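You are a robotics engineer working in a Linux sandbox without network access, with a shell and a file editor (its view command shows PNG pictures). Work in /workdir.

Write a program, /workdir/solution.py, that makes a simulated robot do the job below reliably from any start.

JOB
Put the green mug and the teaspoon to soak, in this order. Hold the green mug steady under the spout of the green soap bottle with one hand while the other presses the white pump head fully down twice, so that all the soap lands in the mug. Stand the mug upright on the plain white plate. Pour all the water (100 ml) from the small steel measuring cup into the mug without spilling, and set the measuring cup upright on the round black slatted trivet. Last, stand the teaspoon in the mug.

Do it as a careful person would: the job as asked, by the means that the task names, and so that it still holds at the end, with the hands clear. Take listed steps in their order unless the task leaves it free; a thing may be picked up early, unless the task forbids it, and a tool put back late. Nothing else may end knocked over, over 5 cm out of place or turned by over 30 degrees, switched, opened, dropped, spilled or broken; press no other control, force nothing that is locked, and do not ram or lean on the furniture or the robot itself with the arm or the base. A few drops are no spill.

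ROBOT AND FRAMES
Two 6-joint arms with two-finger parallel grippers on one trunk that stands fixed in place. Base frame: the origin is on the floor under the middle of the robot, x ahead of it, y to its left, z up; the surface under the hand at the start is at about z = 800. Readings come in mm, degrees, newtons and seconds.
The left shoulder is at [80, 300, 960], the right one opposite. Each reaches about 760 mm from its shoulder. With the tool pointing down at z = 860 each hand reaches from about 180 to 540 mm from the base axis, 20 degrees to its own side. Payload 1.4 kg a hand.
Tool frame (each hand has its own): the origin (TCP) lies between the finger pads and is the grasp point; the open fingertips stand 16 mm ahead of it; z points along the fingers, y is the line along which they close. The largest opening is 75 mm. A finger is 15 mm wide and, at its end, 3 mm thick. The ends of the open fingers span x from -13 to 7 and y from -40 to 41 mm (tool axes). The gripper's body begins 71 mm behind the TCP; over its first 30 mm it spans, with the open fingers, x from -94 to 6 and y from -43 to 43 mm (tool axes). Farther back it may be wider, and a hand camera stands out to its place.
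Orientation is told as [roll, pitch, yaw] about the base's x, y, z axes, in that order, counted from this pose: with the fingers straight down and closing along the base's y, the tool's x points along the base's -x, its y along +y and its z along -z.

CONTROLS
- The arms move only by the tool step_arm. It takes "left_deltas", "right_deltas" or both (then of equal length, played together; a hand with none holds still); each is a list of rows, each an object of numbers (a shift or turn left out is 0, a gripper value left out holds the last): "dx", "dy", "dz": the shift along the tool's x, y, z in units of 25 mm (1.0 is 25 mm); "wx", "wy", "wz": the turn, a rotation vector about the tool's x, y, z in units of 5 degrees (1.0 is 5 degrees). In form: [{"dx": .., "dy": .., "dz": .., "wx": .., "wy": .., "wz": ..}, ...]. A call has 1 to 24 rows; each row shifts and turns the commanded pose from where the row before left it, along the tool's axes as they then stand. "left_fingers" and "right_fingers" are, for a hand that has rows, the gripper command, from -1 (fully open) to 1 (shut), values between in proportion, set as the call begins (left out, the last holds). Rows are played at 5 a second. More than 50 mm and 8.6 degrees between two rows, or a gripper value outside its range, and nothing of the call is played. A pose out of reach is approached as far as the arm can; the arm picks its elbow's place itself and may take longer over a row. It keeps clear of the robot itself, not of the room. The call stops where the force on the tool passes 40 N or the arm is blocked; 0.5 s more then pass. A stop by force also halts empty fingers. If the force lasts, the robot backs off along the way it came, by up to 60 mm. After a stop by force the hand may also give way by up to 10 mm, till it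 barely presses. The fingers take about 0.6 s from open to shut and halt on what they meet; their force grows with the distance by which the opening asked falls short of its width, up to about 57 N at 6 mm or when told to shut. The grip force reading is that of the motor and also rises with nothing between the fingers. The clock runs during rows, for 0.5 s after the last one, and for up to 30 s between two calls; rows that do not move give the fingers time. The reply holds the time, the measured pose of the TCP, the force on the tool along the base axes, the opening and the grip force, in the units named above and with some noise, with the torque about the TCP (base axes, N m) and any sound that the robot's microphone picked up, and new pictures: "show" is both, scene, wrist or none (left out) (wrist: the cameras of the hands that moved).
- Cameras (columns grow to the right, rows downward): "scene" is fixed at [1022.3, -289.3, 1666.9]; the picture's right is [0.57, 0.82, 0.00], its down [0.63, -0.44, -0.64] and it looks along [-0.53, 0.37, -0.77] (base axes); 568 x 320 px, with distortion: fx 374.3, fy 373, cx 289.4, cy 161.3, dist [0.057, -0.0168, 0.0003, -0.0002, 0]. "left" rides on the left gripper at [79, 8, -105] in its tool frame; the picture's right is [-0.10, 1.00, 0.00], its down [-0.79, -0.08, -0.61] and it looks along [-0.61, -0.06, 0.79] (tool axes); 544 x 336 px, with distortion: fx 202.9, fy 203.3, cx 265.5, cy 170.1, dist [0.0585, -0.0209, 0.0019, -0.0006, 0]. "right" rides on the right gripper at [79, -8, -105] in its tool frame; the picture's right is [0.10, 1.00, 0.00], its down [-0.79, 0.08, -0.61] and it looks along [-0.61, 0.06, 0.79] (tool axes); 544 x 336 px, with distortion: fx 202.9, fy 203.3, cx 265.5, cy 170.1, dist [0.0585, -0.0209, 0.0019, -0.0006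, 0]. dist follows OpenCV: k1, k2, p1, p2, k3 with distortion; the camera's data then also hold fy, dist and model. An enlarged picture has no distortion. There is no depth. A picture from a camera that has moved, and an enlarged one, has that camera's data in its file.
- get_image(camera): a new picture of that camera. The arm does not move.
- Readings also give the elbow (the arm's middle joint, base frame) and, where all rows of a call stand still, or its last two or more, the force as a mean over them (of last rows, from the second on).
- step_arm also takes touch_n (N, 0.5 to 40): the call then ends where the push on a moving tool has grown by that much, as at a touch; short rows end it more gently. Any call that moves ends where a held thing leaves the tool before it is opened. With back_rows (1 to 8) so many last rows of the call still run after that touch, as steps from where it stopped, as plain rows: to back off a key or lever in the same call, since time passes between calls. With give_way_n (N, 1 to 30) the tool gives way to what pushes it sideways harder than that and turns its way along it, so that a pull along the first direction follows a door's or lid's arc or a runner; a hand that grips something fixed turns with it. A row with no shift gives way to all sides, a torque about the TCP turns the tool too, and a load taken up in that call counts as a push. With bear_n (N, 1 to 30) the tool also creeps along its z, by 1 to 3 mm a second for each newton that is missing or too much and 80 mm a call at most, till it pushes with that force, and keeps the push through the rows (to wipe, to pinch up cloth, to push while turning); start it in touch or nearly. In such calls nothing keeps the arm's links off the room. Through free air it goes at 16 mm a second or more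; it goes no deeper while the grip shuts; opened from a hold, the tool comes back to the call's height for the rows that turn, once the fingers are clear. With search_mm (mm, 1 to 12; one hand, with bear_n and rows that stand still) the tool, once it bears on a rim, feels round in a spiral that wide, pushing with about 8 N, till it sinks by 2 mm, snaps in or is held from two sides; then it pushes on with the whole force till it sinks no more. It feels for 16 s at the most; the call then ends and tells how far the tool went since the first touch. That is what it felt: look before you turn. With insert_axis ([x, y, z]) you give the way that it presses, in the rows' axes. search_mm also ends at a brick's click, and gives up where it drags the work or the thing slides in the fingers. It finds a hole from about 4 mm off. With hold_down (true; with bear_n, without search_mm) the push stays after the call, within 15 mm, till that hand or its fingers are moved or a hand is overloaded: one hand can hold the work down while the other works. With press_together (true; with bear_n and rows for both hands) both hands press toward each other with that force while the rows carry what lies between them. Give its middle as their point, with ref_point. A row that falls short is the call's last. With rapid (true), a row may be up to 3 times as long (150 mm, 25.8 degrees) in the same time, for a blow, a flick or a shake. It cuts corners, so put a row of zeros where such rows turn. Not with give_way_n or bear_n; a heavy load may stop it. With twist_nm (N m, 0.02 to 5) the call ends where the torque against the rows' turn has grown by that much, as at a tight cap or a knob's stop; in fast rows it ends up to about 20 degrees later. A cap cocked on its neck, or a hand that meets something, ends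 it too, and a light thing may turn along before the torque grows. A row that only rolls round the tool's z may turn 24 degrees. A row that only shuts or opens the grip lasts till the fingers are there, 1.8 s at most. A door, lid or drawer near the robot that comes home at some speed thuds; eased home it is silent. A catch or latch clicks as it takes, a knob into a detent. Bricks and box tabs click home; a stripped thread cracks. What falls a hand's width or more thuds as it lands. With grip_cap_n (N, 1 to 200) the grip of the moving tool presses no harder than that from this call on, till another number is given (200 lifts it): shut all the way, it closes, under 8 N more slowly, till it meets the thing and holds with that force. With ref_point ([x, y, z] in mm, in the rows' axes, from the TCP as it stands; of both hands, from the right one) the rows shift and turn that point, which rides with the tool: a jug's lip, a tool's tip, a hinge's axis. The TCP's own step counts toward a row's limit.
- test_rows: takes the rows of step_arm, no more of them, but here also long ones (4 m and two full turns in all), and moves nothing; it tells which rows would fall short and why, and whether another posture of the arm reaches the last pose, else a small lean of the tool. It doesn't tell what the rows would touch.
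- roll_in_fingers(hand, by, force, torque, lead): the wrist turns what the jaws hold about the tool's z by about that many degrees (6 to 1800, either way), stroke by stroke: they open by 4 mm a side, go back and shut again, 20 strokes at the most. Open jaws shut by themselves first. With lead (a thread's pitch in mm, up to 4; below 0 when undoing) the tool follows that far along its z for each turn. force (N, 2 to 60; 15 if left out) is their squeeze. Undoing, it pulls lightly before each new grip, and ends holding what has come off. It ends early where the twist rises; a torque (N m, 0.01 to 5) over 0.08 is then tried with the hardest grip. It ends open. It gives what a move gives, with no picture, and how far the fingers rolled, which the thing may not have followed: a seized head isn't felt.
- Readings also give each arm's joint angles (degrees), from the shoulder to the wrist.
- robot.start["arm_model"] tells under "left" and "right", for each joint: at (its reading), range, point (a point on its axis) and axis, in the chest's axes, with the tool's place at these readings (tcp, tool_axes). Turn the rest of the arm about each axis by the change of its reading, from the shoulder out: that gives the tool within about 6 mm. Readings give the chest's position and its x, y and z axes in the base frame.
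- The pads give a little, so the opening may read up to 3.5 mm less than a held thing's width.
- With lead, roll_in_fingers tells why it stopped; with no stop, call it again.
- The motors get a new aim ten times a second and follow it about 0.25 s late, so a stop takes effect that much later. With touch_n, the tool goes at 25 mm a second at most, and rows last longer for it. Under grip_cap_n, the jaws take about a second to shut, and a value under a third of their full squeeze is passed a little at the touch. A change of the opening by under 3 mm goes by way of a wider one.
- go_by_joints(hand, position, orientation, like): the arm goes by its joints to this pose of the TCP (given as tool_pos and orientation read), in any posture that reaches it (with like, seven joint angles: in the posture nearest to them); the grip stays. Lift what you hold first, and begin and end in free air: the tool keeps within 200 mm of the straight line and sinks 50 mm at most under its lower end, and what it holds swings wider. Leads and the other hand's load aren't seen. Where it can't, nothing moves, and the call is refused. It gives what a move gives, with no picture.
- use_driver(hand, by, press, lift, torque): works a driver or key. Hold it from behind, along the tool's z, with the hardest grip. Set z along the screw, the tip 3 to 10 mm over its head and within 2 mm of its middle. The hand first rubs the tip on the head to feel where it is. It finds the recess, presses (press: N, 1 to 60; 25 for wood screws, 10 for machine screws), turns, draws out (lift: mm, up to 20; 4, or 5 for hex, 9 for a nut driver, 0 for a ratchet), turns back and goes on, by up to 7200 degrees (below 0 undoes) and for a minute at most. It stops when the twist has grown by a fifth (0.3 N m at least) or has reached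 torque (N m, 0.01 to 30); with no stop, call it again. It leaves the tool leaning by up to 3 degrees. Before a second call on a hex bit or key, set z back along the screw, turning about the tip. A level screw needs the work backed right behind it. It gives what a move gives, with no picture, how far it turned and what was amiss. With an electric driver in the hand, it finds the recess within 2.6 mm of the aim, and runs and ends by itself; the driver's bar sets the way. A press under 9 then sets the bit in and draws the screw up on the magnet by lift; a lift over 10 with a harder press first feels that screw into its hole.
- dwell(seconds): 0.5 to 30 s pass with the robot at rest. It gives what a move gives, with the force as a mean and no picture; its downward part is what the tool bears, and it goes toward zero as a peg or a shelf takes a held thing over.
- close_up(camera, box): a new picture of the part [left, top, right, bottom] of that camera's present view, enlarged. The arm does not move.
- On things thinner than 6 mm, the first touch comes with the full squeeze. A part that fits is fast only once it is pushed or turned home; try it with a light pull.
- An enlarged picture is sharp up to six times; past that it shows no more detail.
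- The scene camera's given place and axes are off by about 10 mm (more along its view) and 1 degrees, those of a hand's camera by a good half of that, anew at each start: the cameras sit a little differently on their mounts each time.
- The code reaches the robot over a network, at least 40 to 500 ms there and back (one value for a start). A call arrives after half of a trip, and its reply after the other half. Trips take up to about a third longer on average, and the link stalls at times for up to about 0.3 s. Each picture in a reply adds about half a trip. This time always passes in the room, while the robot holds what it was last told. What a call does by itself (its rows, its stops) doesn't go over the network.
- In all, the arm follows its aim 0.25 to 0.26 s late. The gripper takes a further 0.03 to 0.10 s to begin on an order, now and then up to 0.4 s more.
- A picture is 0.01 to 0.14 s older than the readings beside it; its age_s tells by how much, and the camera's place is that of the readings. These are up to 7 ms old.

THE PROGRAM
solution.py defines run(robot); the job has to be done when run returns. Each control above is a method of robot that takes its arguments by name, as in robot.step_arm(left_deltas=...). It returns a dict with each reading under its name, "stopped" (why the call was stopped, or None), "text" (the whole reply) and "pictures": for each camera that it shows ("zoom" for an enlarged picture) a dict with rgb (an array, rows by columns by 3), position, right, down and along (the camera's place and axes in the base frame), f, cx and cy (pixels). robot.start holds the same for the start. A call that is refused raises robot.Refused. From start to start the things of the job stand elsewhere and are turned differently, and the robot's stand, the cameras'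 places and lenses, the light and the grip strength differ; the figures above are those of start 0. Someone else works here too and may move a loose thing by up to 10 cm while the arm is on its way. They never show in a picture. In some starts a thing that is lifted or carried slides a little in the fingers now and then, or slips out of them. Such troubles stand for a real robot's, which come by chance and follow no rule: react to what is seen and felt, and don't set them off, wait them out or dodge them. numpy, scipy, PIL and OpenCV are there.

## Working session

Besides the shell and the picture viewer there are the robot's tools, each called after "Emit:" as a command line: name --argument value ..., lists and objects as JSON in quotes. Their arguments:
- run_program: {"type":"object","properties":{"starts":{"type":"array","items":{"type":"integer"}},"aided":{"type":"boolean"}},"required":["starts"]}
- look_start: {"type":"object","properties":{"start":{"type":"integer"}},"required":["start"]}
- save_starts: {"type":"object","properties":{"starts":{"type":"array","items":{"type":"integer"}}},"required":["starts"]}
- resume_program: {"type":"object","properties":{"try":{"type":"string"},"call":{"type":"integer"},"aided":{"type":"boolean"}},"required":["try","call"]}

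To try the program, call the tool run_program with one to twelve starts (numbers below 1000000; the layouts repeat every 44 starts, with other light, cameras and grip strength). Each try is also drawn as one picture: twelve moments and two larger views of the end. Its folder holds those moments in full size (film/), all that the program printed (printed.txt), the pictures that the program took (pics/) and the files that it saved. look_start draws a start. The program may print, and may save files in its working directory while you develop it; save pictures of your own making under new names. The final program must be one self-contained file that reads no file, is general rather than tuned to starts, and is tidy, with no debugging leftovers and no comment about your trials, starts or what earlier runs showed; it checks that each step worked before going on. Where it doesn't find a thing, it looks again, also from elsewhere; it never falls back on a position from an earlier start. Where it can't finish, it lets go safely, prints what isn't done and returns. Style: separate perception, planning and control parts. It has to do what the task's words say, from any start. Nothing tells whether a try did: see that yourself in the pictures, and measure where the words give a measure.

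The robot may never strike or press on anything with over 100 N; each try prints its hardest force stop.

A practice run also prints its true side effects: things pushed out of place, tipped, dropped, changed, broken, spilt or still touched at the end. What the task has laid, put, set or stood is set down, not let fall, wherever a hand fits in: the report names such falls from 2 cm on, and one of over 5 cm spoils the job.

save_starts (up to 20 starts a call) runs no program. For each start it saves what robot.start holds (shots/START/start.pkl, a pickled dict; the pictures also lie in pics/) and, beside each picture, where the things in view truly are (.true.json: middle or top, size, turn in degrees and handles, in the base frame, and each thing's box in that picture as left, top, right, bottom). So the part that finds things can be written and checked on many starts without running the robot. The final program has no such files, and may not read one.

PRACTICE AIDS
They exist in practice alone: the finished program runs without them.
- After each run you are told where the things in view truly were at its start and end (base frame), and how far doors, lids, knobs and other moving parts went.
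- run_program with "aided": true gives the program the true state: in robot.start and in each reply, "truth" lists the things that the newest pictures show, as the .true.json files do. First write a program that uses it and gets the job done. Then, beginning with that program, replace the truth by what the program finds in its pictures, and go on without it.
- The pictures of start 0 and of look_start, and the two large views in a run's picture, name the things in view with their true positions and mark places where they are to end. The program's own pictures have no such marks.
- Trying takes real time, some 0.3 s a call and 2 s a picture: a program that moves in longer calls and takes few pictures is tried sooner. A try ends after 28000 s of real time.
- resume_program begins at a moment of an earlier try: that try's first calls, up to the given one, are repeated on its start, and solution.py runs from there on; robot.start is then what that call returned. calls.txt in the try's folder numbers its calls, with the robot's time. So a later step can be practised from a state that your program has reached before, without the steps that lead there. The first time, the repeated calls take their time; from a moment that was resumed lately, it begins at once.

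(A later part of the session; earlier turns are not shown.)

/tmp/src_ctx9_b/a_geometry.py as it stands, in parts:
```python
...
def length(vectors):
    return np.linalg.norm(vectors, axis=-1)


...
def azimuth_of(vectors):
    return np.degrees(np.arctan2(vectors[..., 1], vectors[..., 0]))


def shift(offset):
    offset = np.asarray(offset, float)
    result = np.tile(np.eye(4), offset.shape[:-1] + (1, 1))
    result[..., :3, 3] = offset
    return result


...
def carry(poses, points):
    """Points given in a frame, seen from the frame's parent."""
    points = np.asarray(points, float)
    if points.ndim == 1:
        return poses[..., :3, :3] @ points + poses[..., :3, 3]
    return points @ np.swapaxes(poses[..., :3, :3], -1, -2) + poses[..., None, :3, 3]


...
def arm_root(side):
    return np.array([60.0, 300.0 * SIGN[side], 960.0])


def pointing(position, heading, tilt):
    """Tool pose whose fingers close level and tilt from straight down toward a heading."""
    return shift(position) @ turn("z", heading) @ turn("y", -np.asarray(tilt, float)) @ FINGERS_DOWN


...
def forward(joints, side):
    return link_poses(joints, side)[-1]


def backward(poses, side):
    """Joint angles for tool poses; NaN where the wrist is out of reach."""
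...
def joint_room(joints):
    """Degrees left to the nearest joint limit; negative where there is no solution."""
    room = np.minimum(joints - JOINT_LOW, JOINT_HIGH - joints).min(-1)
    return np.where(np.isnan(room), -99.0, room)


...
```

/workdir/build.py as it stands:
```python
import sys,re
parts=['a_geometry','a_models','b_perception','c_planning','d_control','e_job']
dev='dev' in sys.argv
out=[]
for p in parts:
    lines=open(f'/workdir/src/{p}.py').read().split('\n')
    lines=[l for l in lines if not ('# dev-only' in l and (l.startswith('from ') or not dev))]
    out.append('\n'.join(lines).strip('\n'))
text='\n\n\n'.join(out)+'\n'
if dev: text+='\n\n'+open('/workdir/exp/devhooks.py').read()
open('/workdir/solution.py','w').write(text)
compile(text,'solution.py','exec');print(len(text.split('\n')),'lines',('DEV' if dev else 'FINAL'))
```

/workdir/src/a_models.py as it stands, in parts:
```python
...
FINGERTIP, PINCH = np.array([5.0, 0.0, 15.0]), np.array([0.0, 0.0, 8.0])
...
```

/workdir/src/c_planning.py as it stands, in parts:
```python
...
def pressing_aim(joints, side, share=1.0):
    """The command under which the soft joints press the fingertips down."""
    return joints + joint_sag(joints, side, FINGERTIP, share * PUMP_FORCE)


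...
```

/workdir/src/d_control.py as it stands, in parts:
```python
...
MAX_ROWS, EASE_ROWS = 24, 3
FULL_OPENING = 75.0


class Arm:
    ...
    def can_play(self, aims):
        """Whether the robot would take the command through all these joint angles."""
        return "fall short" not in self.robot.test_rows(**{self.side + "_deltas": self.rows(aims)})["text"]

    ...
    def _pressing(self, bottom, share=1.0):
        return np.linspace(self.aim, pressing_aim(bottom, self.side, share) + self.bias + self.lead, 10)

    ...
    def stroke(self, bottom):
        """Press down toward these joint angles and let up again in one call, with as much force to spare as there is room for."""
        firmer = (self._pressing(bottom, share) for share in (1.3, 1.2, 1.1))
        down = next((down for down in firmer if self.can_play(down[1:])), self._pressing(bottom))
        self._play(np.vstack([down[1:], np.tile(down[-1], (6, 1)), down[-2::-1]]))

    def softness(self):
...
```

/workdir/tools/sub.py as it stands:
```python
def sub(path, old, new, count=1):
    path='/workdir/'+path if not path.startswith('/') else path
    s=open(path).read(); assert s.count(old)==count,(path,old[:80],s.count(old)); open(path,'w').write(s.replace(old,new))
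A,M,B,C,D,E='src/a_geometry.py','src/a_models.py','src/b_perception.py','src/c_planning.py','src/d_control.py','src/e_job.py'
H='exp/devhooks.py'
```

```bash
cd /workdir; cat exp/devhooks.py | head -150; ls runs/048_start211/pics | wc -l; ls runs/048_start211/pics | tail -5; sed -n 300,303p runs/048_start211/calls.txt | cut -c1-400; sed -n '/^class Table/,/^class Sight/p' src/b_perception.py
```

```text
# ---- dev hooks (logging only) ----
import time as _time, traceback as _tb, os as _os, pickle as _pk
np.set_printoptions(precision=1,suppress=True,linewidth=220)
_LOG=None;_BL=[];_HELD=set();_TR={};_N=[0];_CLK=[0.]
def _p(*a): print('%6.1f'%_CLK[0],*a,file=_LOG,flush=True)
_NAMES={'mug':'mug','cup':'measuring cup','spoon':'teaspoon','plate':'side plate','trivet':'trivet','bottle':'soap bottle'}
_CEN={'mug':(19,0,47.5),'cup':(43.5,0,26),'spoon':(47,0,7),'plate':(0,0,10),'trivet':(0,0,9),'bottle':(0,0,66)}
def _err(B,name):
    t=_TR.get(_NAMES.get(name))
    if t is None or name not in B.anchor: return ''
    P=B.pose(name);e=carry(P,_CEN[name])-t['centre']
    return 'err%s y%d tilt %d/%s'%(e.round().astype(int),wrap(yaw_of(P)+180*(name=='spoon')-t['yaw']) if name in('mug','cup','spoon') else 0,lean_of(P),t.get('tilt'))
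class _Proxy:
    def __init__(s,r): s._r=r;s.start=r.start;s.Refused=r.Refused;s._note(r.start)
    def _note(s,r):
        if 'clock' in r: _CLK[0]=r['clock']
        for t in r.get('truth') or ():
            o=_TR.get(t['name']);_TR[t['name']]=t
            if o and _BL and _LOG and t['name'] not in('soap pump','spatula'):
                d=np.subtract(t['centre'],o['centre']);n={v:k for k,v in _NAMES.items()}.get(t['name'])
                if (length(d)>2.5 or abs(wrap(t.get('yaw',0)-o.get('yaw',0)))>3) and n not in _BL[0].holder and n not in _HELD: _p('MOVED',t['name'],d,wrap(t.get('yaw',0)-o.get('yaw',0)))
            if _BL: _HELD.discard({v:k for k,v in _NAMES.items()}.get(t['name']))
        if _BL: _HELD.update(_BL[0].holder)
    def __getattr__(s,k):
        f=getattr(s._r,k)
        def g(**kw):
            r=f(**kw);s._note(r)
            if k=='step_arm':
                sd='left' if 'left_deltas' in kw else 'right'
                _p('      step',sd[0],len(kw[sd+'_deltas']),np.array(r[sd+'_tool_pos']),'w',r[sd+'_gripper_width'],'F',np.array(r[sd+'_contact_force']),r['stopped'] or '',*[l for l in r['text'].split('\n') if 'sound' in l.lower() or 'short' in l.lower() or 'heard' in l.lower()])
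            if k=='test_rows' and 'short' in r['text']: _p('SHORT',r['text'][:200])
            return r
        return g
def _wrap(cls,name,after=None,before=None):
    f=getattr(cls,name)
    def g(self,*a,**k):
        if before: before(self,*a,**k)
        r=f(self,*a,**k)
        if after: after(self,r,*a,**k)
        return r
    setattr(cls,name,g)
def _draw(view,S):
    sc=1 if view.size[0]>700 else 1.5
    im=cv2.resize(view.rgb,None,fx=sc,fy=sc,interpolation=cv2.INTER_CUBIC);B=S.belief
    for name in B.anchor:
        eye=S._hide_others(view,name);o=Outline.of(name);px,nr,dp,fc=view.project(o,(eye@B.pose(name))[None])
        seen=view.cover[view.cells(px[0])]>dp[0]
        for p,n,f,m,s,d in zip(px[0],nr[0],fc[0],o.marks,seen,dp[0]):
            if not f or d<20 or abs(p).max()>5000: continue
            p=(p+.5)*sc-.5;t=np.array([-n[1],n[0]])*1.5*sc
            if m[7]==0: cv2.line(im,tuple(np.int32((p-t)*16)),tuple(np.int32((p+t)*16)),(255,0,0) if s else (0,0,255),1,cv2.LINE_AA,4)
    _N[0]+=1;cv2.imwrite('v%03d.jpg'%_N[0],im[...,::-1],[cv2.IMWRITE_JPEG_QUALITY,88]);return _N[0]
_FITS={}
def _see_before(S,view,name,shifted=None,fits=None): S.last=None
def _see_after(S,r,view,name,shifted=None,fits=None):
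    if shifted is None: _FITS.setdefault(name,[]).append('-' if S.last is None else '%s%.2f/%.1f/%d'%({True:'',False:'F',None:'?'}[r],S.last.fit,S.last.share,S.last.surprise))
_wrap(Sight,'see',_see_after,_see_before)
def _track_after(S,r,view,*a):
    _p('   view',_draw(view,S),view.camera,' '.join('%s:%s'%(k,','.join(v)) for k,v in _FITS.items() if set(v)!={'-'}),list(S.turn_votes) or '');_FITS.clear()
def _track_before(S,view,names=Sight.ORDER,steady=()):
    _pk.dump(dict(belief=S.belief.__dict__,table=None,camera=view.camera,png=cv2.imencode('.png',view.rgb)[1],f=view.f,centre=view.centre,blank=np.packbits(view.blank),names=names,steady=steady,votes=S.turn_votes,truth=_TR,n=_N[0]+1,t=_CLK[0]),open('track%03d.pkl'%(_N[0]+1),'wb'))
_wrap(Sight,'track_all',_track_after,_track_before)
_wrap(Sight,'find',lambda S,r,view,name,*a:_p('   find',view.camera,name,r,'%.2f/%.1f'%(S.first.fit,S.first.share) if hasattr(S,'first') else '',_err(S.belief,name)))
_wrap(Sight,'choose_hold',lambda S,r,views,*a:_p('   hold',[_draw(v,S) for v in views],r,np.round(np.array(S.results)*100),_err(S.belief,'spoon')))
def _ss(S,r,view):
    _p('  spoon_stands',view.camera,r,'%.2f/%.1f'%(S.last.fit,S.last.share));_pk.dump((view.rgb,view.f,view.centre,inverse(S.belief.camera(view.camera))@S.belief.pose('mug')),open('stands%d.pkl'%_N[0],'wb'))
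_wrap(Sight,'spoon_stands',_ss)
_wrap(Scout,'check',lambda s,r,side,names:_p('  check',side,r,*['| %s %s'%(n,_err(s.belief,n)) for n in names]))
def _surv(s,r):
    _BL[:]=[s.belief]
    for n in s.belief.anchor: _p('  have',n,s.belief.pose(n)[:2,3],'%d'%yaw_of(s.belief.pose(n)),n in s.sure,_err(s.belief,n))
    for sd in SIDES: _p('  cal',sd,s.belief._part((sd,'offset'),None),s.belief._part((sd,'base'),None)[:3])
    tb=s.sight.table;cv2.imwrite('table.png',np.uint8(np.dstack([tb.inside*120,np.minimum(tb._room*2,255),(tb._clutter==0)*255]))[::-1,::-1])
_wrap(Scout,'survey',_surv)
_wrap(Scout,'look_at',before=lambda s,p,e:_p('look_at',p))
_wrap(Router,'route',lambda s,r,a,b:_p('    route',s.space.side,None if r is None else len(r),'m%d'%s.margin,'gaps',s.end_gaps,'to',b))
def _weight(s):
    u=s._sag(s.joints,1.0);return float(u@(s.joints-s.aim+s.lead)/(u@u))
Arm.weight=_weight
_wrap(Arm,'settle',lambda s,r,*a:_p('    settled',s.side,'miss %.1f W %.1f'%(s.miss(),s.weight())))
_wrap(Job,'reach_over',lambda s,r,name,st:_p('PICK',name,r[0],GRASPS[name].index(r[1]),s.planner.totals[:3],untwist(r[2]@inverse(r[1].meant))[3:]))
_wrap(Job,'bring',lambda s,r,side,st,c,*a:_p('BROUGHT',st.name,type(st).__name__,st.meets,r,'%.1f'%c[r or 0]))
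_wrap(Job,'on_pump',lambda s,r,side,touch:_p('  on_pump',r,carry(s.belief.tool(side),FINGERTIP)-carry(touch,FINGERTIP),'tilt %d'%(180-lean_of(touch))))
def _rec(s):
    _p('RECOVER',_N[0]);_pk.dump((s.belief.__dict__,s.sight.table.__dict__),open('belief%d.pkl'%_N[0],'wb'))
_wrap(Job,'recover',before=_rec)
_oi=Trouble.__init__
def _ti(self,*a): _p('TROUBLE',*a);_oi(self,*a)
Trouble.__init__=_ti
_run=run
def run(robot):
    global _LOG
    cv2.setNumThreads(1);_LOG=open('log.txt','w');t0=_time.process_time()
    try: _run(_Proxy(robot))
    except Exception: _tb.print_exc(file=_LOG);print('CRASH',_tb.format_exc()[-400:])
    _p('cpu',_time.process_time()-t0);_LOG.close()
318
654_right.png
656_zoom.json
656_zoom.png
673_right.json
673_right.png
300 405.8 s test_rows
301 411.2 s step_arm
302 411.5 s test_rows
303 413.3 s step_arm
class Table:
    """A map of the table within reach: where it is, where it is bare, and where something unknown lies."""

    STEP, CLUTTER_HEIGHT, SPECK_AREA = 5.0, 150.0, 750.0
    CORNER = np.array([100.0, -950.0])
    GRID = CORNER + STEP * np.moveaxis(np.mgrid[:170, :380], 0, -1)
    IN_REACH = shoulder_distance(GRID) < 880.0

    def __init__(self):
        self.inside = self.IN_REACH
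        self._room = np.zeros(self.inside.shape, np.float32)
        self._clutter = np.full(self.inside.shape, 999.0, np.float32)

    def survey(self, view, eye, shading):
        """Map it from a view in which the known things and the arms have been hidden; shadows lie under some beads."""
        cells = view.cells(view.pixels(carry(eye, np.dstack([self.GRID, np.full(self.inside.shape, TABLE_Z)]))))
        known, colour = np.isfinite(view.cover[cells]), view.rgb[cells].astype(float) + 1.0
        plain = (view.cues[cells][..., PLAIN] > 128) & ~known
        light = colour.mean(-1)
        top = np.median(colour[plain & (light >= np.percentile(light[plain], 75))], axis=0)
        ratio = colour / top
        alike = plain & (ratio.min(-1) > 0.68) & (ratio.min(-1) > 0.9 * ratio.max(-1))
        count, labels = cv2.connectedComponents(np.uint8(self._grow(alike, -6.0)), connectivity=4)
        bright = np.bincount(labels[ratio.min(-1) > 0.88], minlength=count)[1:]
        bare = self._grow(np.isin(labels, 1 + np.flatnonzero(bright > 0.1 * bright.max())), 6.0)
        hull = cv2.fillConvexPoly(np.zeros(bare.shape, np.uint8), cv2.convexHull(cv2.findNonZero(np.uint8(bare))), 1) > 0
        shaded = np.zeros(hull.shape, bool)
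        shaded[self._cells(shading)] = True
        strange = self._grow(hull, -15.0) & ~alike & ~self._grow(known, 20.0) & ~self._grow(shaded, 45.0)
        labels = cv2.connectedComponents(np.uint8(self._grow(self._grow(strange, -6.0), 6.0)))[1]
        strange = (labels > 0) & (np.bincount(labels.ravel())[labels] * self.STEP ** 2 > self.SPECK_AREA) | view.blank[cells]
        self.inside = self._grow(hull, 15.0) & self.IN_REACH
        self._clutter = self._distance(strange & (np.cumsum(bare, axis=0) * self.STEP > 60.0))
        self._room = self._distance(~hull | strange)

    def _distance(self, mask):
        return np.minimum(cv2.distanceTransform(np.uint8(~mask), cv2.DIST_L2, 5), 200.0) * self.STEP

    def _grow(self, mask, by):
        return self._distance(mask) <= by if by > 0 else self._distance(~mask) > -by

    def _cells(self, points):
        index = np.int32((points[..., :2] - self.CORNER) / self.STEP + 0.5)
        return tuple(np.clip(index[..., i], 0, self.inside.shape[i] - 1) for i in (0, 1))

    def spots(self, near=None, within=np.inf):
        return self.GRID[self.inside & (True if near is None else length(self.GRID - near[:2]) < within)]

    def room(self, points):
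        """How far these points lie from the table's edge and from unknown things."""
        return self._room[self._cells(points)]

    def clutter_distance(self, points):
        return np.hypot(self._clutter[self._cells(points)], np.maximum(points[..., 2] - TABLE_Z - self.CLUTTER_HEIGHT, 0.0))


class Sight:
```

```bash
cd /workdir/src; python3 - <<'E'
from c_planning import *
for side,top in (('left',(756,-22)),('left',(519,-250)),('right',(756,-93)),('left',(519,-50)),('right',(519,-50)),('left',(569,0)),('left',(519,-150)),('right',(519,-150)),('right',(619,50)),('right',(569,200))):
    p=np.r_[top,963.]
    az=azimuth_of(p-arm_root(side));out=[]
    for tilt in (35,58,74,90):
        t=pointing(p,az,tilt)@shift(-FINGERTIP);j=backward(t,side)
        if not joint_room(j)>0: out.append('--');continue
        out.append('%d/%d'%tuple(length(carry(forward(pressing_aim(j,side,s),side),FINGERTIP)-p) for s in (1,1.3)))
    print(side,top,int(length((p-arm_root(side))[:2])),out)
E
grep -n "def joint_sag" -B2 -A12 a_geometry.py
```

```text
left (756, -22) 766 ['--', '--', '--', '259/331']
left (519, -250) 716 ['--', '--', '225/286', '243/311']
right (756, -93) 726 ['--', '--', '227/289', '246/315']
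left (519, -50) 577 ['109/139', '165/210', '192/245', '202/260']
right (519, -50) 522 ['103/132', '156/199', '181/231', '189/243']
left (569, 0) 590 ['--', '167/213', '195/248', '206/264']
left (519, -150) 642 ['--', '177/225', '207/263', '220/283']
right (519, -150) 482 ['98/125', '150/191', '174/223', '181/233']
right (619, 50) 659 ['--', '180/229', '211/268', '225/289']
right (569, 200) 713 ['--', '--', '224/285', '242/310']
193-
194-
195:def joint_sag(joints, side, point, weight):
196-    """How far the soft joints give under a weight that hangs at a point of the tool."""
197-    *frames, tool = link_poses(joints, side)
198-    where = carry(tool, point)
199-    torques = [(np.cross(where - frame[..., :3, 3], -UP) * frame[..., :3, axis]).sum(-1)
200-               for frame, axis in zip(frames, (2, 1, 1, 1, 0, 2))]
201-    return np.degrees(np.stack(torques, -1) / 1000.0 / STIFFNESS) * np.asarray(weight)[..., None]
202-
203-
204-def read_joints(reply, side):
205-    rotation = Rotation.from_euler("xyz", reply[side + "_orientation"], degrees=True)
206-    tool = twist(np.r_[reply[side + "_tool_pos"], np.degrees(rotation.as_rotvec())]) @ FINGERS_DOWN
207-    joints = backward(tool, side)
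```

```bash
cd /workdir; PYTHONPATH=tools:$PYTHONPATH python3 - <<'E'
from sub import *
sub(D,'''        firmer = (self._pressing(bottom, share) for share in (1.3, 1.2, 1.1))
        down = next((down for down in firmer if self.can_play(down[1:])), self._pressing(bottom))
''','''        firmer = (self._pressing(bottom, share) for share in (1.3, 1.2, 1.1))
        near = (down for down in firmer if length(np.diff(carry(forward(down[::9], self.side), FINGERTIP), axis=0)) < MAX_LAG)
        down = next((down for down in near if self.can_play(down[1:])), self._pressing(bottom))
''')
sub(D,'FULL_OPENING = 75.0\n','FULL_OPENING = 75.0\nMAX_LAG = 230.0\n')
E
python3 build.py dev
```

```text
2477 lines DEV
```

Emit:
run_program --starts '[204,211,209,205]' --aided true

```text
start 204: the program ran to its end; ended at 708 s after 720 calls; force stops 0; side effects: none; picture: runs/049_start204/film.png
truly, at the start (base frame, mm): mug middle [572.0, -85.0, 847.0], turned -107.0 degrees; soap pump middle [756.0, 49.0, 965.0], slid to -0.0 (shut 0.0, open 13.0); side plate middle [761.0, -218.0, 810.0], turned 28.0 degrees; measuring cup middle [450.0, 130.0, 826.0], turned 38.0 degrees; trivet middle [776.0, 262.0, 809.0], turned -42.0 degrees; teaspoon middle [624.0, 187.0, 807.0], turned -53.0 degrees; measuring jug middle [658.0, 445.0, 872.0], turned 95.0 degrees; soap bottle middle [764.0, 57.0, 866.0], turned 45.0 degrees
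truly, at the end (base frame, mm): mug middle [748.0, -216.0, 854.0], turned -180.0 degrees; soap pump middle [756.0, 48.0, 965.0], slid to -0.0 (shut 0.0, open 13.0); side plate middle [761.0, -218.0, 810.0], turned 28.0 degrees; measuring cup middle [743.0, 272.0, 844.0], turned 164.0 degrees; trivet middle [776.0, 262.0, 809.0], turned -42.0 degrees; teaspoon middle [784.0, -229.0, 878.0], turned 155.0 degrees
truly, parts that move: soap pump slides from 0 (shut) to 13 (open) mm: -0 at the start, -0 to 3.5 on the way, -0 at the end
water in the mug: the left arm was stopped: stopped in row 8 (left hand): the held thing left the tool; the commanded pose is now the measured one
measuring cup on the trivet: the cup slid in the fingers
teaspoon in the mug: no hand gets at the spoon
All steps done.
In doubt: the cup fell with the water in it, so some may have been spilt

start 211: the program ran to its end; ended at 1017 s after 774 calls; force stops 0; side effects: none; picture: runs/049_start211/film.png
truly, at the start (base frame, mm): mug middle [580.0, -216.0, 847.0], turned -132.0 degrees; soap pump middle [756.0, -93.0, 965.0], slid to -0.0 (shut 0.0, open 13.0); side plate middle [785.0, -382.0, 810.0], turned -23.0 degrees; measuring cup middle [403.0, -39.0, 826.0], turned 176.0 degrees; trivet middle [815.0, 138.0, 809.0], turned 59.0 degrees; teaspoon middle [531.0, 77.0, 807.0], turned 39.0 degrees; measuring jug middle [658.0, 304.0, 872.0], turned 95.0 degrees; soap bottle middle [764.0, -85.0, 866.0], turned 45.0 degrees
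truly, at the end (base frame, mm): mug middle [400.0, 86.0, 847.0], turned -150.0 degrees; soap pump middle [756.0, -93.0, 965.0], slid to -0.0 (shut 0.0, open 13.0); side plate middle [785.0, -382.0, 810.0], turned -23.0 degrees; measuring cup middle [403.0, -39.0, 826.0], turned 176.0 degrees; trivet middle [815.0, 138.0, 809.0], turned 59.0 degrees; teaspoon middle [531.0, 77.0, 807.0], turned 39.0 degrees
truly, parts that move: soap pump slides from 0 (shut) to 13 (open) mm: -0 at the start, -0 to 2.1 on the way, -0 at the end
soap in the mug: the mug slid in the fingers
soap in the mug: the mug has been moved
mug on the plate: the mug slid in the fingers
mug on the plate: the mug needs another way
mug on the plate: the mug cannot be brought to its place
mug on the plate: the mug has been moved
mug on the plate: something holds the right hand up
mug on the plate: something holds the right hand up
mug on the plate: something holds the right hand up
mug on the plate: something holds the right hand up
mug on the plate: something holds the right hand up
Giving up: something holds the right hand up
Not done: mug on the plate, water in the mug, measuring cup on the trivet, teaspoon in the mug

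start 209: the program ran to its end; ended at 498 s after 478 calls; force stops 0; side effects: none; picture: runs/049_start209/film.png
truly, at the start (base frame, mm): mug middle [385.0, -78.0, 847.0], turned 96.0 degrees; soap pump middle [519.0, -150.0, 965.0], slid to -0.0 (shut 0.0, open 13.0); side plate middle [383.0, -383.0, 810.0], turned -174.0 degrees; measuring cup middle [360.0, 116.0, 826.0], turned 53.0 degrees; trivet middle [731.0, -50.0, 809.0], turned 81.0 degrees; teaspoon middle [544.0, -19.0, 807.0], turned -11.0 degrees; soap bottle middle [530.0, -150.0, 866.0], turned 0.0 degrees; kitchen roll middle [320.0, -600.0, 915.0], turned 90.0 degrees; small tray middle [717.0, -324.0, 810.0], turned 90.0 degrees; plastic cup middle [723.0, -374.0, 841.0], turned 65.0 degrees; measuring jug middle [730.0, 200.0, 872.0], turned 50.0 degrees
truly, at the end (base frame, mm): mug middle [400.0, -381.0, 854.0], turned 15.0 degrees; soap pump middle [519.0, -150.0, 965.0], slid to -0.0 (shut 0.0, open 13.0); side plate middle [383.0, -383.0, 810.0], turned -174.0 degrees; measuring cup middle [693.0, -50.0, 844.0], turned 180.0 degrees; trivet middle [731.0, -50.0, 809.0], turned 81.0 degrees; teaspoon middle [385.0, -410.0, 879.0], turned 91.0 degrees; kitchen roll middle [320.0, -601.0, 915.0], turned 91.0 degrees
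truly, parts that move: soap pump slides from 0 (shut) to 13 (open) mm: -0 at the start, -0 to 3.2 on the way, -0 at the end
All steps done.

start 205: the program ran to its end; ended at 686 s after 539 calls; force stops 0; side effects: none; picture: runs/049_start205/film.png
truly, at the start (base frame, mm): mug middle [378.0, -244.0, 847.0], turned 18.0 degrees; soap pump middle [519.0, -250.0, 965.0], slid to -0.0 (shut 0.0, open 13.0); side plate middle [322.0, -502.0, 810.0], turned 169.0 degrees; measuring cup middle [310.0, -35.0, 826.0], turned 99.0 degrees; trivet middle [727.0, -133.0, 809.0], turned 78.0 degrees; teaspoon middle [535.0, -100.0, 807.0], turned 88.0 degrees; kitchen roll middle [320.0, -700.0, 915.0], turned 90.0 degrees; measuring jug middle [730.0, 100.0, 872.0], turned 50.0 degrees
truly, at the end (base frame, mm): mug middle [308.0, -516.0, 854.0], turned -134.0 degrees; soap pump middle [519.0, -250.0, 965.0], slid to -0.0 (shut 0.0, open 13.0); side plate middle [322.0, -502.0, 810.0], turned 169.0 degrees; measuring cup middle [690.0, -131.0, 844.0], turned 179.0 degrees; trivet middle [727.0, -133.0, 809.0], turned 78.0 degrees; teaspoon middle [345.0, -499.0, 879.0], turned 178.0 degrees; kitchen roll middle [320.0, -700.0, 915.0], turned 90.0 degrees
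truly, parts that move: soap pump slides from 0 (shut) to 13 (open) mm: -0 at the start, -0 to 3.5 on the way, -0 at the end
All steps done.
```

```bash
cd /workdir; cat tools/lg.sh; grep -n -E "PICK|BROUGHT|TROUBLE|RECOVER|cal " runs/049_start211/log.txt | cut -c1-170
```

```text
#!/bin/bash
# lg.sh rundir from to [s]   (s: with steps)
f=/workdir/runs/$1/log.txt
if [ -n "$4" ]; then cat $f; else grep -v "  step " $f; fi | awk -v a=$2 -v b=$3 '$1+0>=a && $1+0<=b' | sed -E 's/ +/ /g; s/(roll|jug|trivet):[^ ]* ?//g' | cut -c1-${W:-210}
62: 101.2   cal left [-0.3 -0.  -0.   0.4  2.7  1.8] [3.5 0.7 2.5]
63: 101.2   cal right [-0.5 -0.3  0.   4.3  1.2 -2.9] [15.5 -3.4 -3.4]
71: 119.8 PICK mug right 2 [21.8 21.8 22.1] [ 0.  0. -0.]
96: 155.5 BROUGHT mug Station () 31 21.8
125: 207.1 PICK mug left 2 [17.8 17.8 20.8] [-0.  0. -0.]
157: 255.6 TROUBLE the mug slid in the fingers
158: 255.6 RECOVER 36
162: 264.7 PICK mug left 0 [20.5 20.5 20.7] [ 0. -0. -0.]
165: 266.0 TROUBLE the mug has been moved
166: 266.0 RECOVER 38
183: 303.9 PICK mug right 0 [20.3 20.5 20.5] [-0.  0.  0.]
212: 341.1 BROUGHT mug Station () 31 20.2
240: 389.6 PICK mug left 3 [17.  20.1 20.1] [ 0.  0. -0.]
271: 437.8 BROUGHT mug SoapStation () 142 11.0
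339: 553.3 BROUGHT mug Station () 103 4.5
371: 604.2 PICK mug right 2 [0.  1.1 2.3] [-0. -0. -0.]
402: 650.4 TROUBLE the mug slid in the fingers
403: 650.4 RECOVER 99
407: 656.5 PICK mug right 2 [0.5 1.1 2.2] [0. 0. 0.]
440: 702.0 BROUGHT mug Station ('plate',) 12 0.0
444: 703.2 TROUBLE the mug needs another way
445: 703.2 RECOVER 111
450: 703.2 BROUGHT mug Station ('plate',) None inf
455: 727.5 BROUGHT mug Station () 31 0.0
475: 758.1 TROUBLE the mug cannot be brought to its place
476: 758.1 RECOVER 116
480: 764.0 PICK mug right 1 [1.1 2.3 2.5] [-0.  0.  0.]
499: 783.6 TROUBLE the mug has been moved
500: 783.6 RECOVER 122
530: 842.9 PICK mug right 1 [1.6 2.3 2.5] [0. 0. 0.]
565: 892.0 BROUGHT mug Station ('plate',) 108 1.0
574: 903.3 TROUBLE something holds the right hand up
575: 903.3 RECOVER 139
578: 905.6 BROUGHT mug Station ('plate',) 108 1.5
587: 916.0 TROUBLE something holds the right hand up
588: 916.0 RECOVER 141
591: 918.3 BROUGHT mug Station ('plate',) 108 1.7
600: 928.9 TROUBLE something holds the right hand up
601: 928.9 RECOVER 143
604: 931.7 BROUGHT mug Station ('plate',) 108 2.3
621: 952.6 TROUBLE something holds the right hand up
622: 952.6 RECOVER 147
625: 954.9 BROUGHT mug Station ('plate',) 108 1.1
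639: 970.3 TROUBLE something holds the right hand up
643: 980.1 BROUGHT mug Station () 31 0.0
```

```bash
cd /workdir; W=190 tools/lg.sh 049_start211 604 785 s | grep -v MOVED | head -130
```

```text
 604.2 step r 6 [404.4 132.4 942.8] w 43.7 F [-0.9 -3.3 1.6] 
 604.2 PICK mug right 2 [0. 1.1 2.3] [-0. -0. -0.]
 605.5 view 91 right bottle:?0.74/0.4/0 mug:0.77/1.0/0 spoon:0.69/0.8/3 
 605.5 view 92 scene mug:0.72/1.0/0 cup:0.82/1.0/0 spoon:0.71/1.0/1 
 605.5 check right {'mug': True} | mug err[2 1 1] y-1 tilt 0/0
 608.7 step r 4 [403.2 134. 936.7] w 43.7 F [0.3 0.9 2. ] 
 610.2 step r 2 [403.3 133.8 930.7] w 43.7 F [-0.5 -0.1 0.8] 
 611.6 step r 2 [405. 134.5 932.2] w 43.7 F [-1.9 -3. -0.6] 
 611.6 settled right miss 1.8 W -0.1
 612.9 view 93 right bottle:?0.80/0.4/0 mug:0.54/0.9/0 spoon:0.64/0.8/1 
 612.9 view 94 scene mug:0.72/1.0/0 cup:0.83/1.0/0 spoon:0.70/1.0/0 
 612.9 check right {'mug': True} | mug err[2 1 1] y-1 tilt 0/0
 616.8 step r 7 [405.6 132.9 890.3] w 43.7 F [0.9 1.9 1.2] 
 618.6 step r 4 [404.9 136.3 892.3] w 43.7 F [-1.2 -4.2 0.5] 
 618.6 settled right miss 1.4 W 0.0
 619.9 view 95 right bottle:?0.74/0.4/0 mug:0.61/0.8/1 spoon:0.45/1.0/2 
 619.9 view 96 scene mug:0.72/1.0/0 cup:0.82/1.0/0 spoon:0.74/1.0/1 
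 619.9 check right {'mug': True} | mug err[2 1 1] y-1 tilt 0/0
 622.8 step r 2 [404.6 137.1 892.8] w 43.7 F [-0.8 -2.6 1.2] 
 622.8 settled right miss 1.7 W 0.2
 625.1 step r 6 [404.8 137.3 893.1] w 13.7 F [-1.1 -1.5 1.8] 
 628.0 step r 9 [405.8 137.4 896.2] w 13.7 F [ 1.4 3. -4.3] 
 630.7 step r 8 [406.1 135.5 938.8] w 13.7 F [ 1.2 1.8 -5.6] 
 632.0 view 97 right bottle:?0.79/0.3/3 mug:0.69/0.8/9 spoon:0.67/0.8/3 
 632.0 view 98 scene mug:0.76/0.9/5 cup:0.79/1.0/0 spoon:0.73/1.0/0 
 632.0 check right {'mug': True} | mug err[ 0 0 -1] y0 tilt 13/15
 637.9 step r 17 [400.7 131.5 914.1] w 13.7 F [-0.3 -1.7 0.2] 
 642.4 step r 17 [386.3 125.4 892.8] w 13.7 F [-0.3 -1.6 1. ] 
 644.2 step r 4 [386.7 125. 893.3] w 13.7 F [ 0.9 0.6 -1.2] 
 646.4 step r 6 [386.3 125.3 893.3] w 43.7 F [0.9 0.5 0.6] 
 649.1 step r 8 [387.7 124.1 943.2] w 43.7 F [-0.3 -0.2 -2.5] 
 650.4 view 99 right bottle:0.82/0.5/0 mug:0.74/1.0/2 spoon:0.63/0.8/0 
 650.4 TROUBLE the mug slid in the fingers
 650.4 RECOVER 99
 653.9 step r 6 [388.2 122.8 988.7] w 43.7 F [-0.5 -0.7 -3.1] 
 653.9 route right 1 m26 gaps [60. 21.6] to [ 58.7 22.7 107. -10. -23.7 -13. ]
 656.5 step r 6 [383.1 120.9 941.8] w 43.7 F [ 0. -0.4 1.7] 
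 656.5 PICK mug right 2 [0.5 1.1 2.2] [0. 0. 0.]
 657.8 view 100 right bottle:0.80/0.6/0 mug:0.79/1.0/1 spoon:0.64/0.9/0 
 657.8 view 101 scene mug:0.77/1.0/3 cup:0.84/1.0/0 spoon:0.79/1.0/0 
 657.8 check right {'mug': True} | mug err[1 0 1] y0 tilt 0/0
 661.2 step r 4 [383.6 121.4 932.1] w 43.7 F [-0.9 -0.3 1.9] 
 662.6 step r 2 [383.5 122.5 931. ] w 43.7 F [-4.3 -7.2 -1.2] 
 664.1 step r 2 [383.2 122.6 931.1] w 43.7 F [-2.3 -4.1 0.1] 
 665.5 step r 2 [386.8 121.6 933.7] w 43.7 F [-1. 0.5 -0.2] 
 665.5 settled right miss 2.5 W 0.2
 666.8 view 102 right bottle:0.80/0.6/0 mug:0.69/0.9/1 spoon:0.63/0.9/0 
 666.8 view 103 scene mug:0.78/1.0/0 cup:0.84/1.0/0 spoon:0.77/1.0/0 
 666.8 check right {'mug': True} | mug err[1 0 1] y0 tilt 0/0
 670.7 step r 7 [387.1 121.8 891.4] w 43.7 F [-0.3 0.9 2.6] 
 670.7 settled right miss 1.6 W 0.5
 671.9 view 104 right bottle:0.69/0.5/0 mug:0.62/0.8/0 spoon:0.46/1.0/1 
 671.9 view 105 scene mug:0.78/1.0/0 cup:0.80/1.0/0 spoon:0.79/1.0/0 
 671.9 check right {'mug': True} | mug err[1 0 1] y0 tilt 0/0
 674.7 step r 2 [386.8 121.7 891.1] w 43.7 F [0. 0.2 1.5] 
 674.7 settled right miss 1.4 W 0.5
 677.1 step r 6 [386. 120.5 888.7] w 13.3 F [-1.5 -2.2 1.2] 
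 680.2 step r 10 [387.9 121.1 892.9] w 13.3 F [ 2.1 4.6 -4.9] 
 682.9 step r 8 [388.6 121.6 938.1] w 13.3 F [ 0. 0.3 -6.5] 
 684.1 view 106 right bottle:0.80/0.6/4 mug:0.76/0.7/0 spoon:0.68/0.9/1 
 684.1 view 107 scene mug:0.92/0.9/0 cup:0.82/1.0/0 spoon:0.78/1.0/0 
 684.1 check right {'mug': True} | mug err[2 1 1] y-1 tilt 0/1
 684.1 route right 2 m26 gaps [50.2 36.3] to [-8.3 48.7 65.1 3.1 5.3 7.5]
 689.9 step r 14 [544.3 -64.3 992.9] w 13.3 F [-4.9 -3.5 -6.1] 
 693.7 step r 14 [ 592.5 -304.4 1051.7] w 13.3 F [ 0.3 0.5 -5.5] 
 696.4 step r 8 [ 663.6 -340.1 1013.1] w 13.3 F [-6.3 0.7 -4.8] 
 697.6 view 108 right bottle:0.76/0.6/0 plate:0.50/0.4/8 mug:?0.35/0.7/5,0.68/0.8/11 
 697.6 view 109 scene bottle:0.80/0.6/0 plate:0.86/1.0/0 mug:0.88/0.8/4 
 697.6 check right {'plate': True} | plate err[ 1 -1 0] y0 tilt 0/0
 702.0 step r 8 [ 719.8 -387.1 948.9] w 13.3 F [-10.4 2.2 -3.3] 
 702.0 BROUGHT mug Station ('plate',) 12 0.0
 703.2 view 110 right plate:?0.44/0.4/1,?0.45/0.4/1 mug:0.63/0.8/1 
 703.2 view 111 scene bottle:0.77/0.5/0 plate:0.74/0.8/0 mug:0.88/0.8/2 
 703.2 check right {'mug': True, 'plate': True} | mug err[ 0 -2 0] y0 tilt 27/28 | plate err[ 1 -1 0] y0 tilt 0/0
 703.2 TROUBLE the mug needs another way
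 703.2 RECOVER 111
 703.2 route right None m7 gaps [-2.8 36.3] to [-8. 59. 37.2 20.8 6.6 6.8]
 703.2 route right None m7 gaps [-2.8 36.3] to [-4.5 59. 37. 21.1 -9.1 -3. ]
 703.2 route right None m7 gaps [-2.8 36.3] to [-6.6 61.3 32.6 22.9 5.4 6.1]
 703.2 route right None m7 gaps [-2.8 36.3] to [ -3.2 62.1 31.1 24. -10.2 -3.8]
 703.2 BROUGHT mug Station ('plate',) None inf
 703.2 route right 2 m26 gaps [-2.8 50. ] to [ 56.4 15.7 107.8 -4.6 -22.3 -12.2]
 717.4 step r 20 [ 705.9 -339.2 1210.2] w 13.3 F [-9. -1.7 -7.4] 
 722.5 step r 20 [ 552.9 -1.4 1060.2] w 13.3 F [ 5. 2.9 -2.9] 
 727.5 step r 20 [388.8 97.2 981.6] w 13.3 F [-1.6 -3.5 -3.6] 
 727.5 BROUGHT mug Station () 31 0.0
 728.8 view 112 right bottle:0.70/0.9/0 mug:0.53/0.9/2 spoon:?0.78/0.4/0,?0.79/0.4/0 
 728.8 view 113 scene mug:0.71/0.8/2 cup:0.80/0.9/0 spoon:0.77/1.0/0 
 728.8 check right {'mug': True} | mug err[ 0 0 -1] y-2 tilt 30/32
 732.6 step r 5 [394.2 100.6 965. ] w 13.3 F [-0.6 0.4 -0.9] 
 734.1 step r 2 [393.5 99.4 957.6] w 13.3 F [-2.2 -3.8 -3.8] 
 735.5 step r 2 [394.8 100.2 959.9] w 13.3 F [-3.3 -3.7 -3.7] 
 735.5 settled right miss 1.3 W 2.5
 736.8 view 114 right bottle:0.82/0.7/2 mug:0.46/0.8/1 spoon:0.73/0.5/0 
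 736.8 view 115 scene mug:0.59/0.8/0 cup:0.82/1.0/0 spoon:0.80/1.0/0 
 736.8 check right {'mug': True} | mug err[ 1 -1 0] y-1 tilt 32/33
 740.6 step r 6 [395.8 100.1 938.6] w 13.3 F [-0.1 0.2 -0.6] 
 740.6 settled right miss 1.8 W 2.8
 745.4 step r 19 [388. 97.2 923.3] w 13.3 F [3.4 3.6 0.3] 
 750.3 step r 19 [359.4 83.3 906.9] w 13.3 F [0.4 2.2 3.5] 
 752.1 step r 4 [359. 82.6 906.4] w 13.3 F [ 0.2 -0.2 1.4] 
 754.1 step r 6 [360.2 81.2 907. ] w 44.5 F [-1. 0.4 0.3] right hand out of reach, approached as far as the arm can: row 1 (row 1: the arm can't take that pose from this posture; short by 0.
 756.8 step r 8 [349.4 69.5 936. ] w 44.5 F [ 1.9 0.6 -3.2] 
 758.1 view 116 right bottle:0.65/0.9/0 mug:0.56/1.0/7 cup:0.78/0.6/1 spoon:0.57/0.7/0 
 758.1 TROUBLE the mug cannot be brought to its place
 758.1 RECOVER 116
 761.3 step r 6 [347.5 65.8 978.6] w 44.5 F [ 0.3 -0.5 -3.3] 
 761.3 route right 1 m26 gaps [58.3 21.8] to [ 59.6 19.1 102.8 13.5 -25.2 -24.5]
 764.0 step r 6 [346.3 82.6 932.9] w 44.5 F [-4. -7.4 -1.2] 
 764.0 PICK mug right 1 [1.1 2.3 2.5] [-0. 0. 0.]
 765.2 view 117 right bottle:0.66/1.0/0 mug:0.79/0.9/0 cup:0.83/0.8/0 spoon:0.78/0.4/0 
 765.2 view 118 scene mug:0.77/1.0/1 cup:0.85/1.0/0 spoon:0.78/1.0/0 
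 765.2 check right {'mug': True} | mug err[2 1 1] y0 tilt 0/0
 768.6 step r 4 [345.1 82.3 924. ] w 44.5 F [-0.1 -2.5 1.1] 
 770.6 step r 5 [346. 83.4 926.7] w 44.5 F [-2.1 -4.4 -0.3] 
 772.1 step r 2 [347.7 85.2 929. ] w 44.5 F [-4.8 -6. -1.5] 
 772.1 settled right miss 1.6 W -5.4
 773.4 view 119 right bottle:0.69/1.0/1 mug:0.77/0.9/0 cup:0.87/0.8/0 spoon:?0.85/0.4/0 
 773.4 view 120 scene mug:0.77/1.0/0 cup:0.85/1.0/0 spoon:0.80/1.0/0 
 773.4 check right {'mug': True} | mug err[2 1 1] y0 tilt 0/0
 777.2 step r 7 [353.8 89.3 885.7] w 44.5 F [-0.1 -1.1 2.1] 
 779.0 step r 4 [348.6 84.6 876.8] w 44.5 F [ 1.1 2.6 -0.3] 
 780.5 step r 2 [349.8 83.6 882.8] w 44.5 F [ 2.5 3.6 -0.6] 
 782.4 step r 4 [350.4 83.7 887.1] w 44.5 F [-0.4 1.1 -1.1] 
 782.4 settled right miss 1.6 W -4.9
 783.6 find right mug True 0.51/0.6 err[28 25 0] y-138 tilt 0/0
 783.6 view 121 right bottle:0.65/0.9/0 mug:F0.24/0.7/1,F0.24/0.7/6,F0.23/0.7/5 cup:0.80/0.9/0 spoon:0.74/0.4/0 ['mug']
 783.6 view 122 scene mug:0.93/1.0/0 cup:0.83/1.0/0 spoon:0.80/1.0/0 ['mug']
 783.6 TROUBLE the mug has been moved
 783.6 RECOVER 122
```

```bash
cd /workdir; W=190 tools/lg.sh 049_start211 842 932 s | grep -v MOVED | head -90; sed -n '/^class Grasp/,/^def spoon_grasps/p' src/c_planning.py
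```

```text
 842.9 step r 7 [343.8 81.3 939.2] w 44.5 F [2.2 2.9 1.8] 
 842.9 PICK mug right 1 [1.6 2.3 2.5] [0. 0. 0.]
 844.2 view 128 right bottle:0.65/1.0/0 mug:0.75/0.9/1 cup:0.85/0.8/0 spoon:?0.79/0.4/0 
 844.2 view 129 scene mug:0.79/1.0/0 cup:0.85/1.0/0 spoon:0.81/1.0/0 
 844.2 check right {'mug': True} | mug err[1 0 1] y0 tilt 0/0
 847.7 step r 5 [344. 82.2 931.8] w 44.5 F [-0.4 0.8 1.7] 
 849.6 step r 4 [345.8 81.5 923.1] w 44.5 F [-2.3 -5.2 -0.4] 
 851.0 step r 2 [346.8 85.6 927.6] w 44.5 F [-0.5 -2.1 -2.4] 
 851.0 settled right miss 1.2 W -5.0
 852.3 view 130 right bottle:0.69/1.0/0 mug:0.75/0.9/0 cup:0.85/0.8/0 spoon:?0.70/0.4/0 
 852.3 view 131 scene mug:0.78/1.0/0 cup:0.85/1.0/0 spoon:0.83/1.0/0 
 852.3 check right {'mug': True} | mug err[2 0 1] y0 tilt 0/0
 856.2 step r 7 [351.5 92.6 885.7] w 44.5 F [-0.5 -0.2 3. ] 
 858.2 step r 4 [347.3 85.1 876.6] w 44.5 F [ 4.2 7.7 -1.5] 
 860.1 step r 4 [347.6 84.9 884.7] w 44.5 F [ 0.9 1.8 -2.1] 
 861.5 step r 2 [348. 84.9 884.8] w 44.5 F [ 1.7 5.5 -1. ] 
 861.5 settled right miss 2.3 W -5.3
 862.8 view 132 right bottle:0.65/0.9/1 mug:?0.28/0.7/1 cup:0.81/0.9/0 spoon:?0.84/0.4/0 
 862.8 view 133 scene mug:0.77/1.0/0 cup:0.85/1.0/0 spoon:0.83/1.0/0 
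 862.8 check right {'mug': True} | mug err[1 0 1] y0 tilt 0/0
 865.7 step r 2 [348.3 84. 884.2] w 44.5 F [ 2.2 3.9 -0.4] 
 867.6 step r 4 [349. 84.9 885.8] w 44.5 F [ 1.2 0.6 -1. ] 
 867.6 settled right miss 0.9 W -5.5
 869.8 step r 6 [349. 85. 886.] w 13.3 F [0.2 0.6 0.4] 
 872.2 step r 7 [349.5 82.9 889.3] w 13.3 F [ 1.1 0. -6.2] 
 874.9 step r 8 [345.4 77.4 935.8] w 13.3 F [ 1.8 3.4 -3.9] 
 876.2 view 134 right bottle:0.67/1.0/1 mug:0.62/0.5/1 cup:0.85/0.8/0 spoon:?0.78/0.3/0 
 876.2 view 135 scene mug:0.92/0.9/1 cup:0.81/0.9/0 spoon:0.80/1.0/0 
 876.2 check right {'mug': True} | mug err[1 1 1] y0 tilt 0/0
 876.2 route right 2 m26 gaps [49.3 36.3] to [-8. 54.3 46.2 29.6 4.2 8.7]
 882.9 step r 19 [ 476.1 -215.2 1124.2] w 13.3 F [-0.2 0.8 -5.4] 
 886.7 step r 14 [ 636.9 -328. 996.4] w 13.3 F [-14. 1.4 -8. ] 
 888.0 view 136 right bottle:0.73/1.0/0 plate:0.71/0.8/3 mug:0.69/0.6/1 
 888.0 view 137 scene bottle:0.77/0.6/1 plate:0.95/1.0/0 mug:0.90/0.8/1 
 888.0 check right {'plate': True} | plate err[ 0 -1 0] y0 tilt 0/0
 892.0 step r 8 [ 674. -398.6 930.9] w 13.3 F [-12.8 4.4 -5.4] 
 892.0 BROUGHT mug Station ('plate',) 108 1.0
 893.3 view 138 right bottle:0.80/0.5/0 plate:0.53/0.7/1 mug:0.78/0.6/0 
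 893.3 view 139 scene bottle:0.71/0.5/0 plate:0.81/0.8/0 mug:0.88/0.9/0 
 893.3 check right {'mug': True, 'plate': True} | mug err[-1 -2 -1] y0 tilt 5/6 | plate err[ 0 -1 0] y0 tilt 0/0
 896.6 step r 4 [ 682. -398. 919.6] w 13.3 F [-13.5 3.2 -4.5] 
 899.0 step r 7 [ 693.9 -381.7 928.5] w 13.3 F [-10.7 0.1 -4.3] 
 901.3 step r 6 [ 696.1 -381.4 928.7] w 13.3 F [-8.9 0.8 -4.9] 
 903.3 step r 5 [ 695.4 -381.1 918.9] w 13.3 F [-10.4 1.4 -4.2] 
 903.3 settled right miss 13.2 W -9.1
 903.3 TROUBLE something holds the right hand up
 903.3 RECOVER 139
 903.3 route right 1 m26 gaps [17.7 36.2] to [-8.1 57.6 38.3 34.1 5.4 8.7]
 905.6 step r 6 [ 681. -377.7 904.2] w 13.3 F [-2.4 0.8 -1.4] 
 905.6 BROUGHT mug Station ('plate',) 108 1.5
 906.9 view 140 right bottle:0.80/0.6/0 plate:0.38/0.6/3 mug:0.77/0.6/2 
 906.9 view 141 scene bottle:0.75/0.6/0 plate:0.83/0.7/0 mug:0.88/0.8/1 
 906.9 check right {'mug': True, 'plate': True} | mug err[-1 -2 -1] y0 tilt 10/10 | plate err[ 1 -1 0] y0 tilt 0/0
 910.6 step r 6 [ 696. -377.5 916.5] w 13.3 F [-5.8 -0.6 -5. ] 
 912.6 step r 5 [ 695.7 -377.1 905. ] w 13.3 F [-0.9 -0.1 -0.3] 
 914.5 step r 4 [ 696.5 -377.8 904.4] w 13.3 F [-0.1 -0.3 -0.1] 
 916.0 step r 2 [ 697.8 -377.3 903.5] w 13.3 F [-7.4 0.9 -1.2] 
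 916.0 settled right miss 27.4 W -11.3
 916.0 TROUBLE something holds the right hand up
 916.0 RECOVER 141
 916.0 route right 1 m26 gaps [17.3 36.2] to [-7.9 58.3 36.9 34.9 5.4 8.9]
 918.3 step r 6 [ 691.4 -377.7 904.2] w 13.3 F [ 4.8 -1.2 3.2] 
 918.3 BROUGHT mug Station ('plate',) 108 1.7
 919.6 view 142 right bottle:0.82/0.5/1 plate:0.27/0.7/0 mug:0.76/0.6/0 
 919.6 view 143 scene bottle:0.75/0.6/0 plate:0.80/0.7/0 mug:0.90/0.8/1 
 919.6 check right {'mug': True, 'plate': True} | mug err[-1 -2 -1] y0 tilt 11/12 | plate err[ 1 -1 0] y0 tilt 0/0
 923.2 step r 5 [ 697.8 -378.7 902.5] w 13.3 F [-9.4 2.1 0.9] 
 925.1 step r 4 [ 700.2 -378.6 901.1] w 13.3 F [1.3 0. 2.4] 
 927.0 step r 4 [ 698.5 -378.8 898.8] w 13.3 F [ 0.8 -0.1 4. ] 
 928.9 step r 4 [ 696.4 -379.4 896.6] w 13.3 F [ 5.8 -1.3 5.6] 
 928.9 settled right miss 36.9 W -16.8
 928.9 TROUBLE something holds the right hand up
 928.9 RECOVER 143
 928.9 route right 1 m26 gaps [16.5 36.2] to [-7.9 61.1 30.9 38.1 5.4 8.7]
 931.7 step r 9 [ 688.3 -376.3 892.7] w 13.7 F [ 4.6 -0.5 8.8] 
 931.7 BROUGHT mug Station ('plate',) 108 2.3
class Grasp:
    """A way to hold a thing. Poses are the tool's in the thing's frame: as meant, and as it has come to be."""
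    meant: np.ndarray
    opening: float
    widths: tuple
    cost: float = 0.0
    wobbles: np.ndarray = field(default_factory=lambda: np.eye(4)[None])
    wobble_costs: np.ndarray = field(default_factory=lambda: np.zeros(1))
    hold: np.ndarray = None

    def __post_init__(self):
        self.hold = self.meant if self.hold is None else self.hold

    def approaches(self, pose):
        """Tool poses from which the closing fingers get this hold on a thing."""
        return pose @ self.wobbles @ self.meant

    def sag(self):
        """How far the thing has turned between the fingers."""
        return untwist(inverse(self.meant) @ self.hold)[4]

    def has_slid(self):
        """Whether the thing hangs askew or is on its way out of the fingers."""
        return abs(self.sag()) > 12.0 or (carry(self.hold, FINGERTIP) - carry(self.meant, FINGERTIP))[2] > 8.0

    def touchdown(self, radius):
        """The tool's poses, from a vessel's seat, as its lowest edge lands and as it stands.

        A vessel that has sagged lands askew, and its seat turns it back between the fingers.
        """
        resting, foot = self.hold @ shift(PINCH) @ turn("y", -self.sag()) @ shift(-PINCH), arc(radius, 0.0)
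        hanging = carry(resting @ inverse(self.hold), foot)
        return shift((foot - hanging)[hanging[:, 2].argmin()]) @ resting, resting


def mug_grasps():
    handle = [Grasp(pointing([64, 0, 68], 180, tilt), 44, (9, 19), cost) for tilt, cost in ((32, 0.3), (45, 0), (58, 0))]
    handle += [Grasp(pointing([68, 0, 68], 180, 67), 44, (9, 19), 0.3)]
    handle += [Grasp(pointing([66, 0, 66], 0, tilt), 44, (9, 19), 1.0) for tilt in (0, 15)]
    return handle + [Grasp(pointing(37 * direction(azimuth) + 88 * UP, azimuth + way, tilt), 34, (2, 16), cost)
                     for azimuth in np.arange(60.0, 301.0, 30.0) for way in (90, -90)
                     for tilt, cost in ((15, 1.0), (32, 0.7), (45, 0.5), (58, 0.7))]


def cup_grasps():
    """The jaws take the flat handle by its edges, as deep between them as the hand's camera clears the table."""
    return [Grasp(pointing([along, 0, height], heading, tilt), 44, (13, 22), cost) for along, height, heading, tilt, cost in
            ((78, 42, 180, 0, 0.4), (76, 42, 180, 15, 0.2), (74, 42, 180, 28, 0), (72, 42, 180, 40, 0), (72, 42, 180, 50, 0),
             (88, 42, 180, 50, 0.3), (88, 43, 180, 56, 0.4), (88, 49, 180, 59, 1.0),
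             (66, 42, 0, 0, 0.4), (66, 42, 0, 15, 0.4), (66, 42, 0, 28, 0.4), (68, 43, 0, 40, 0.6))]


def spoon_grasps():
```

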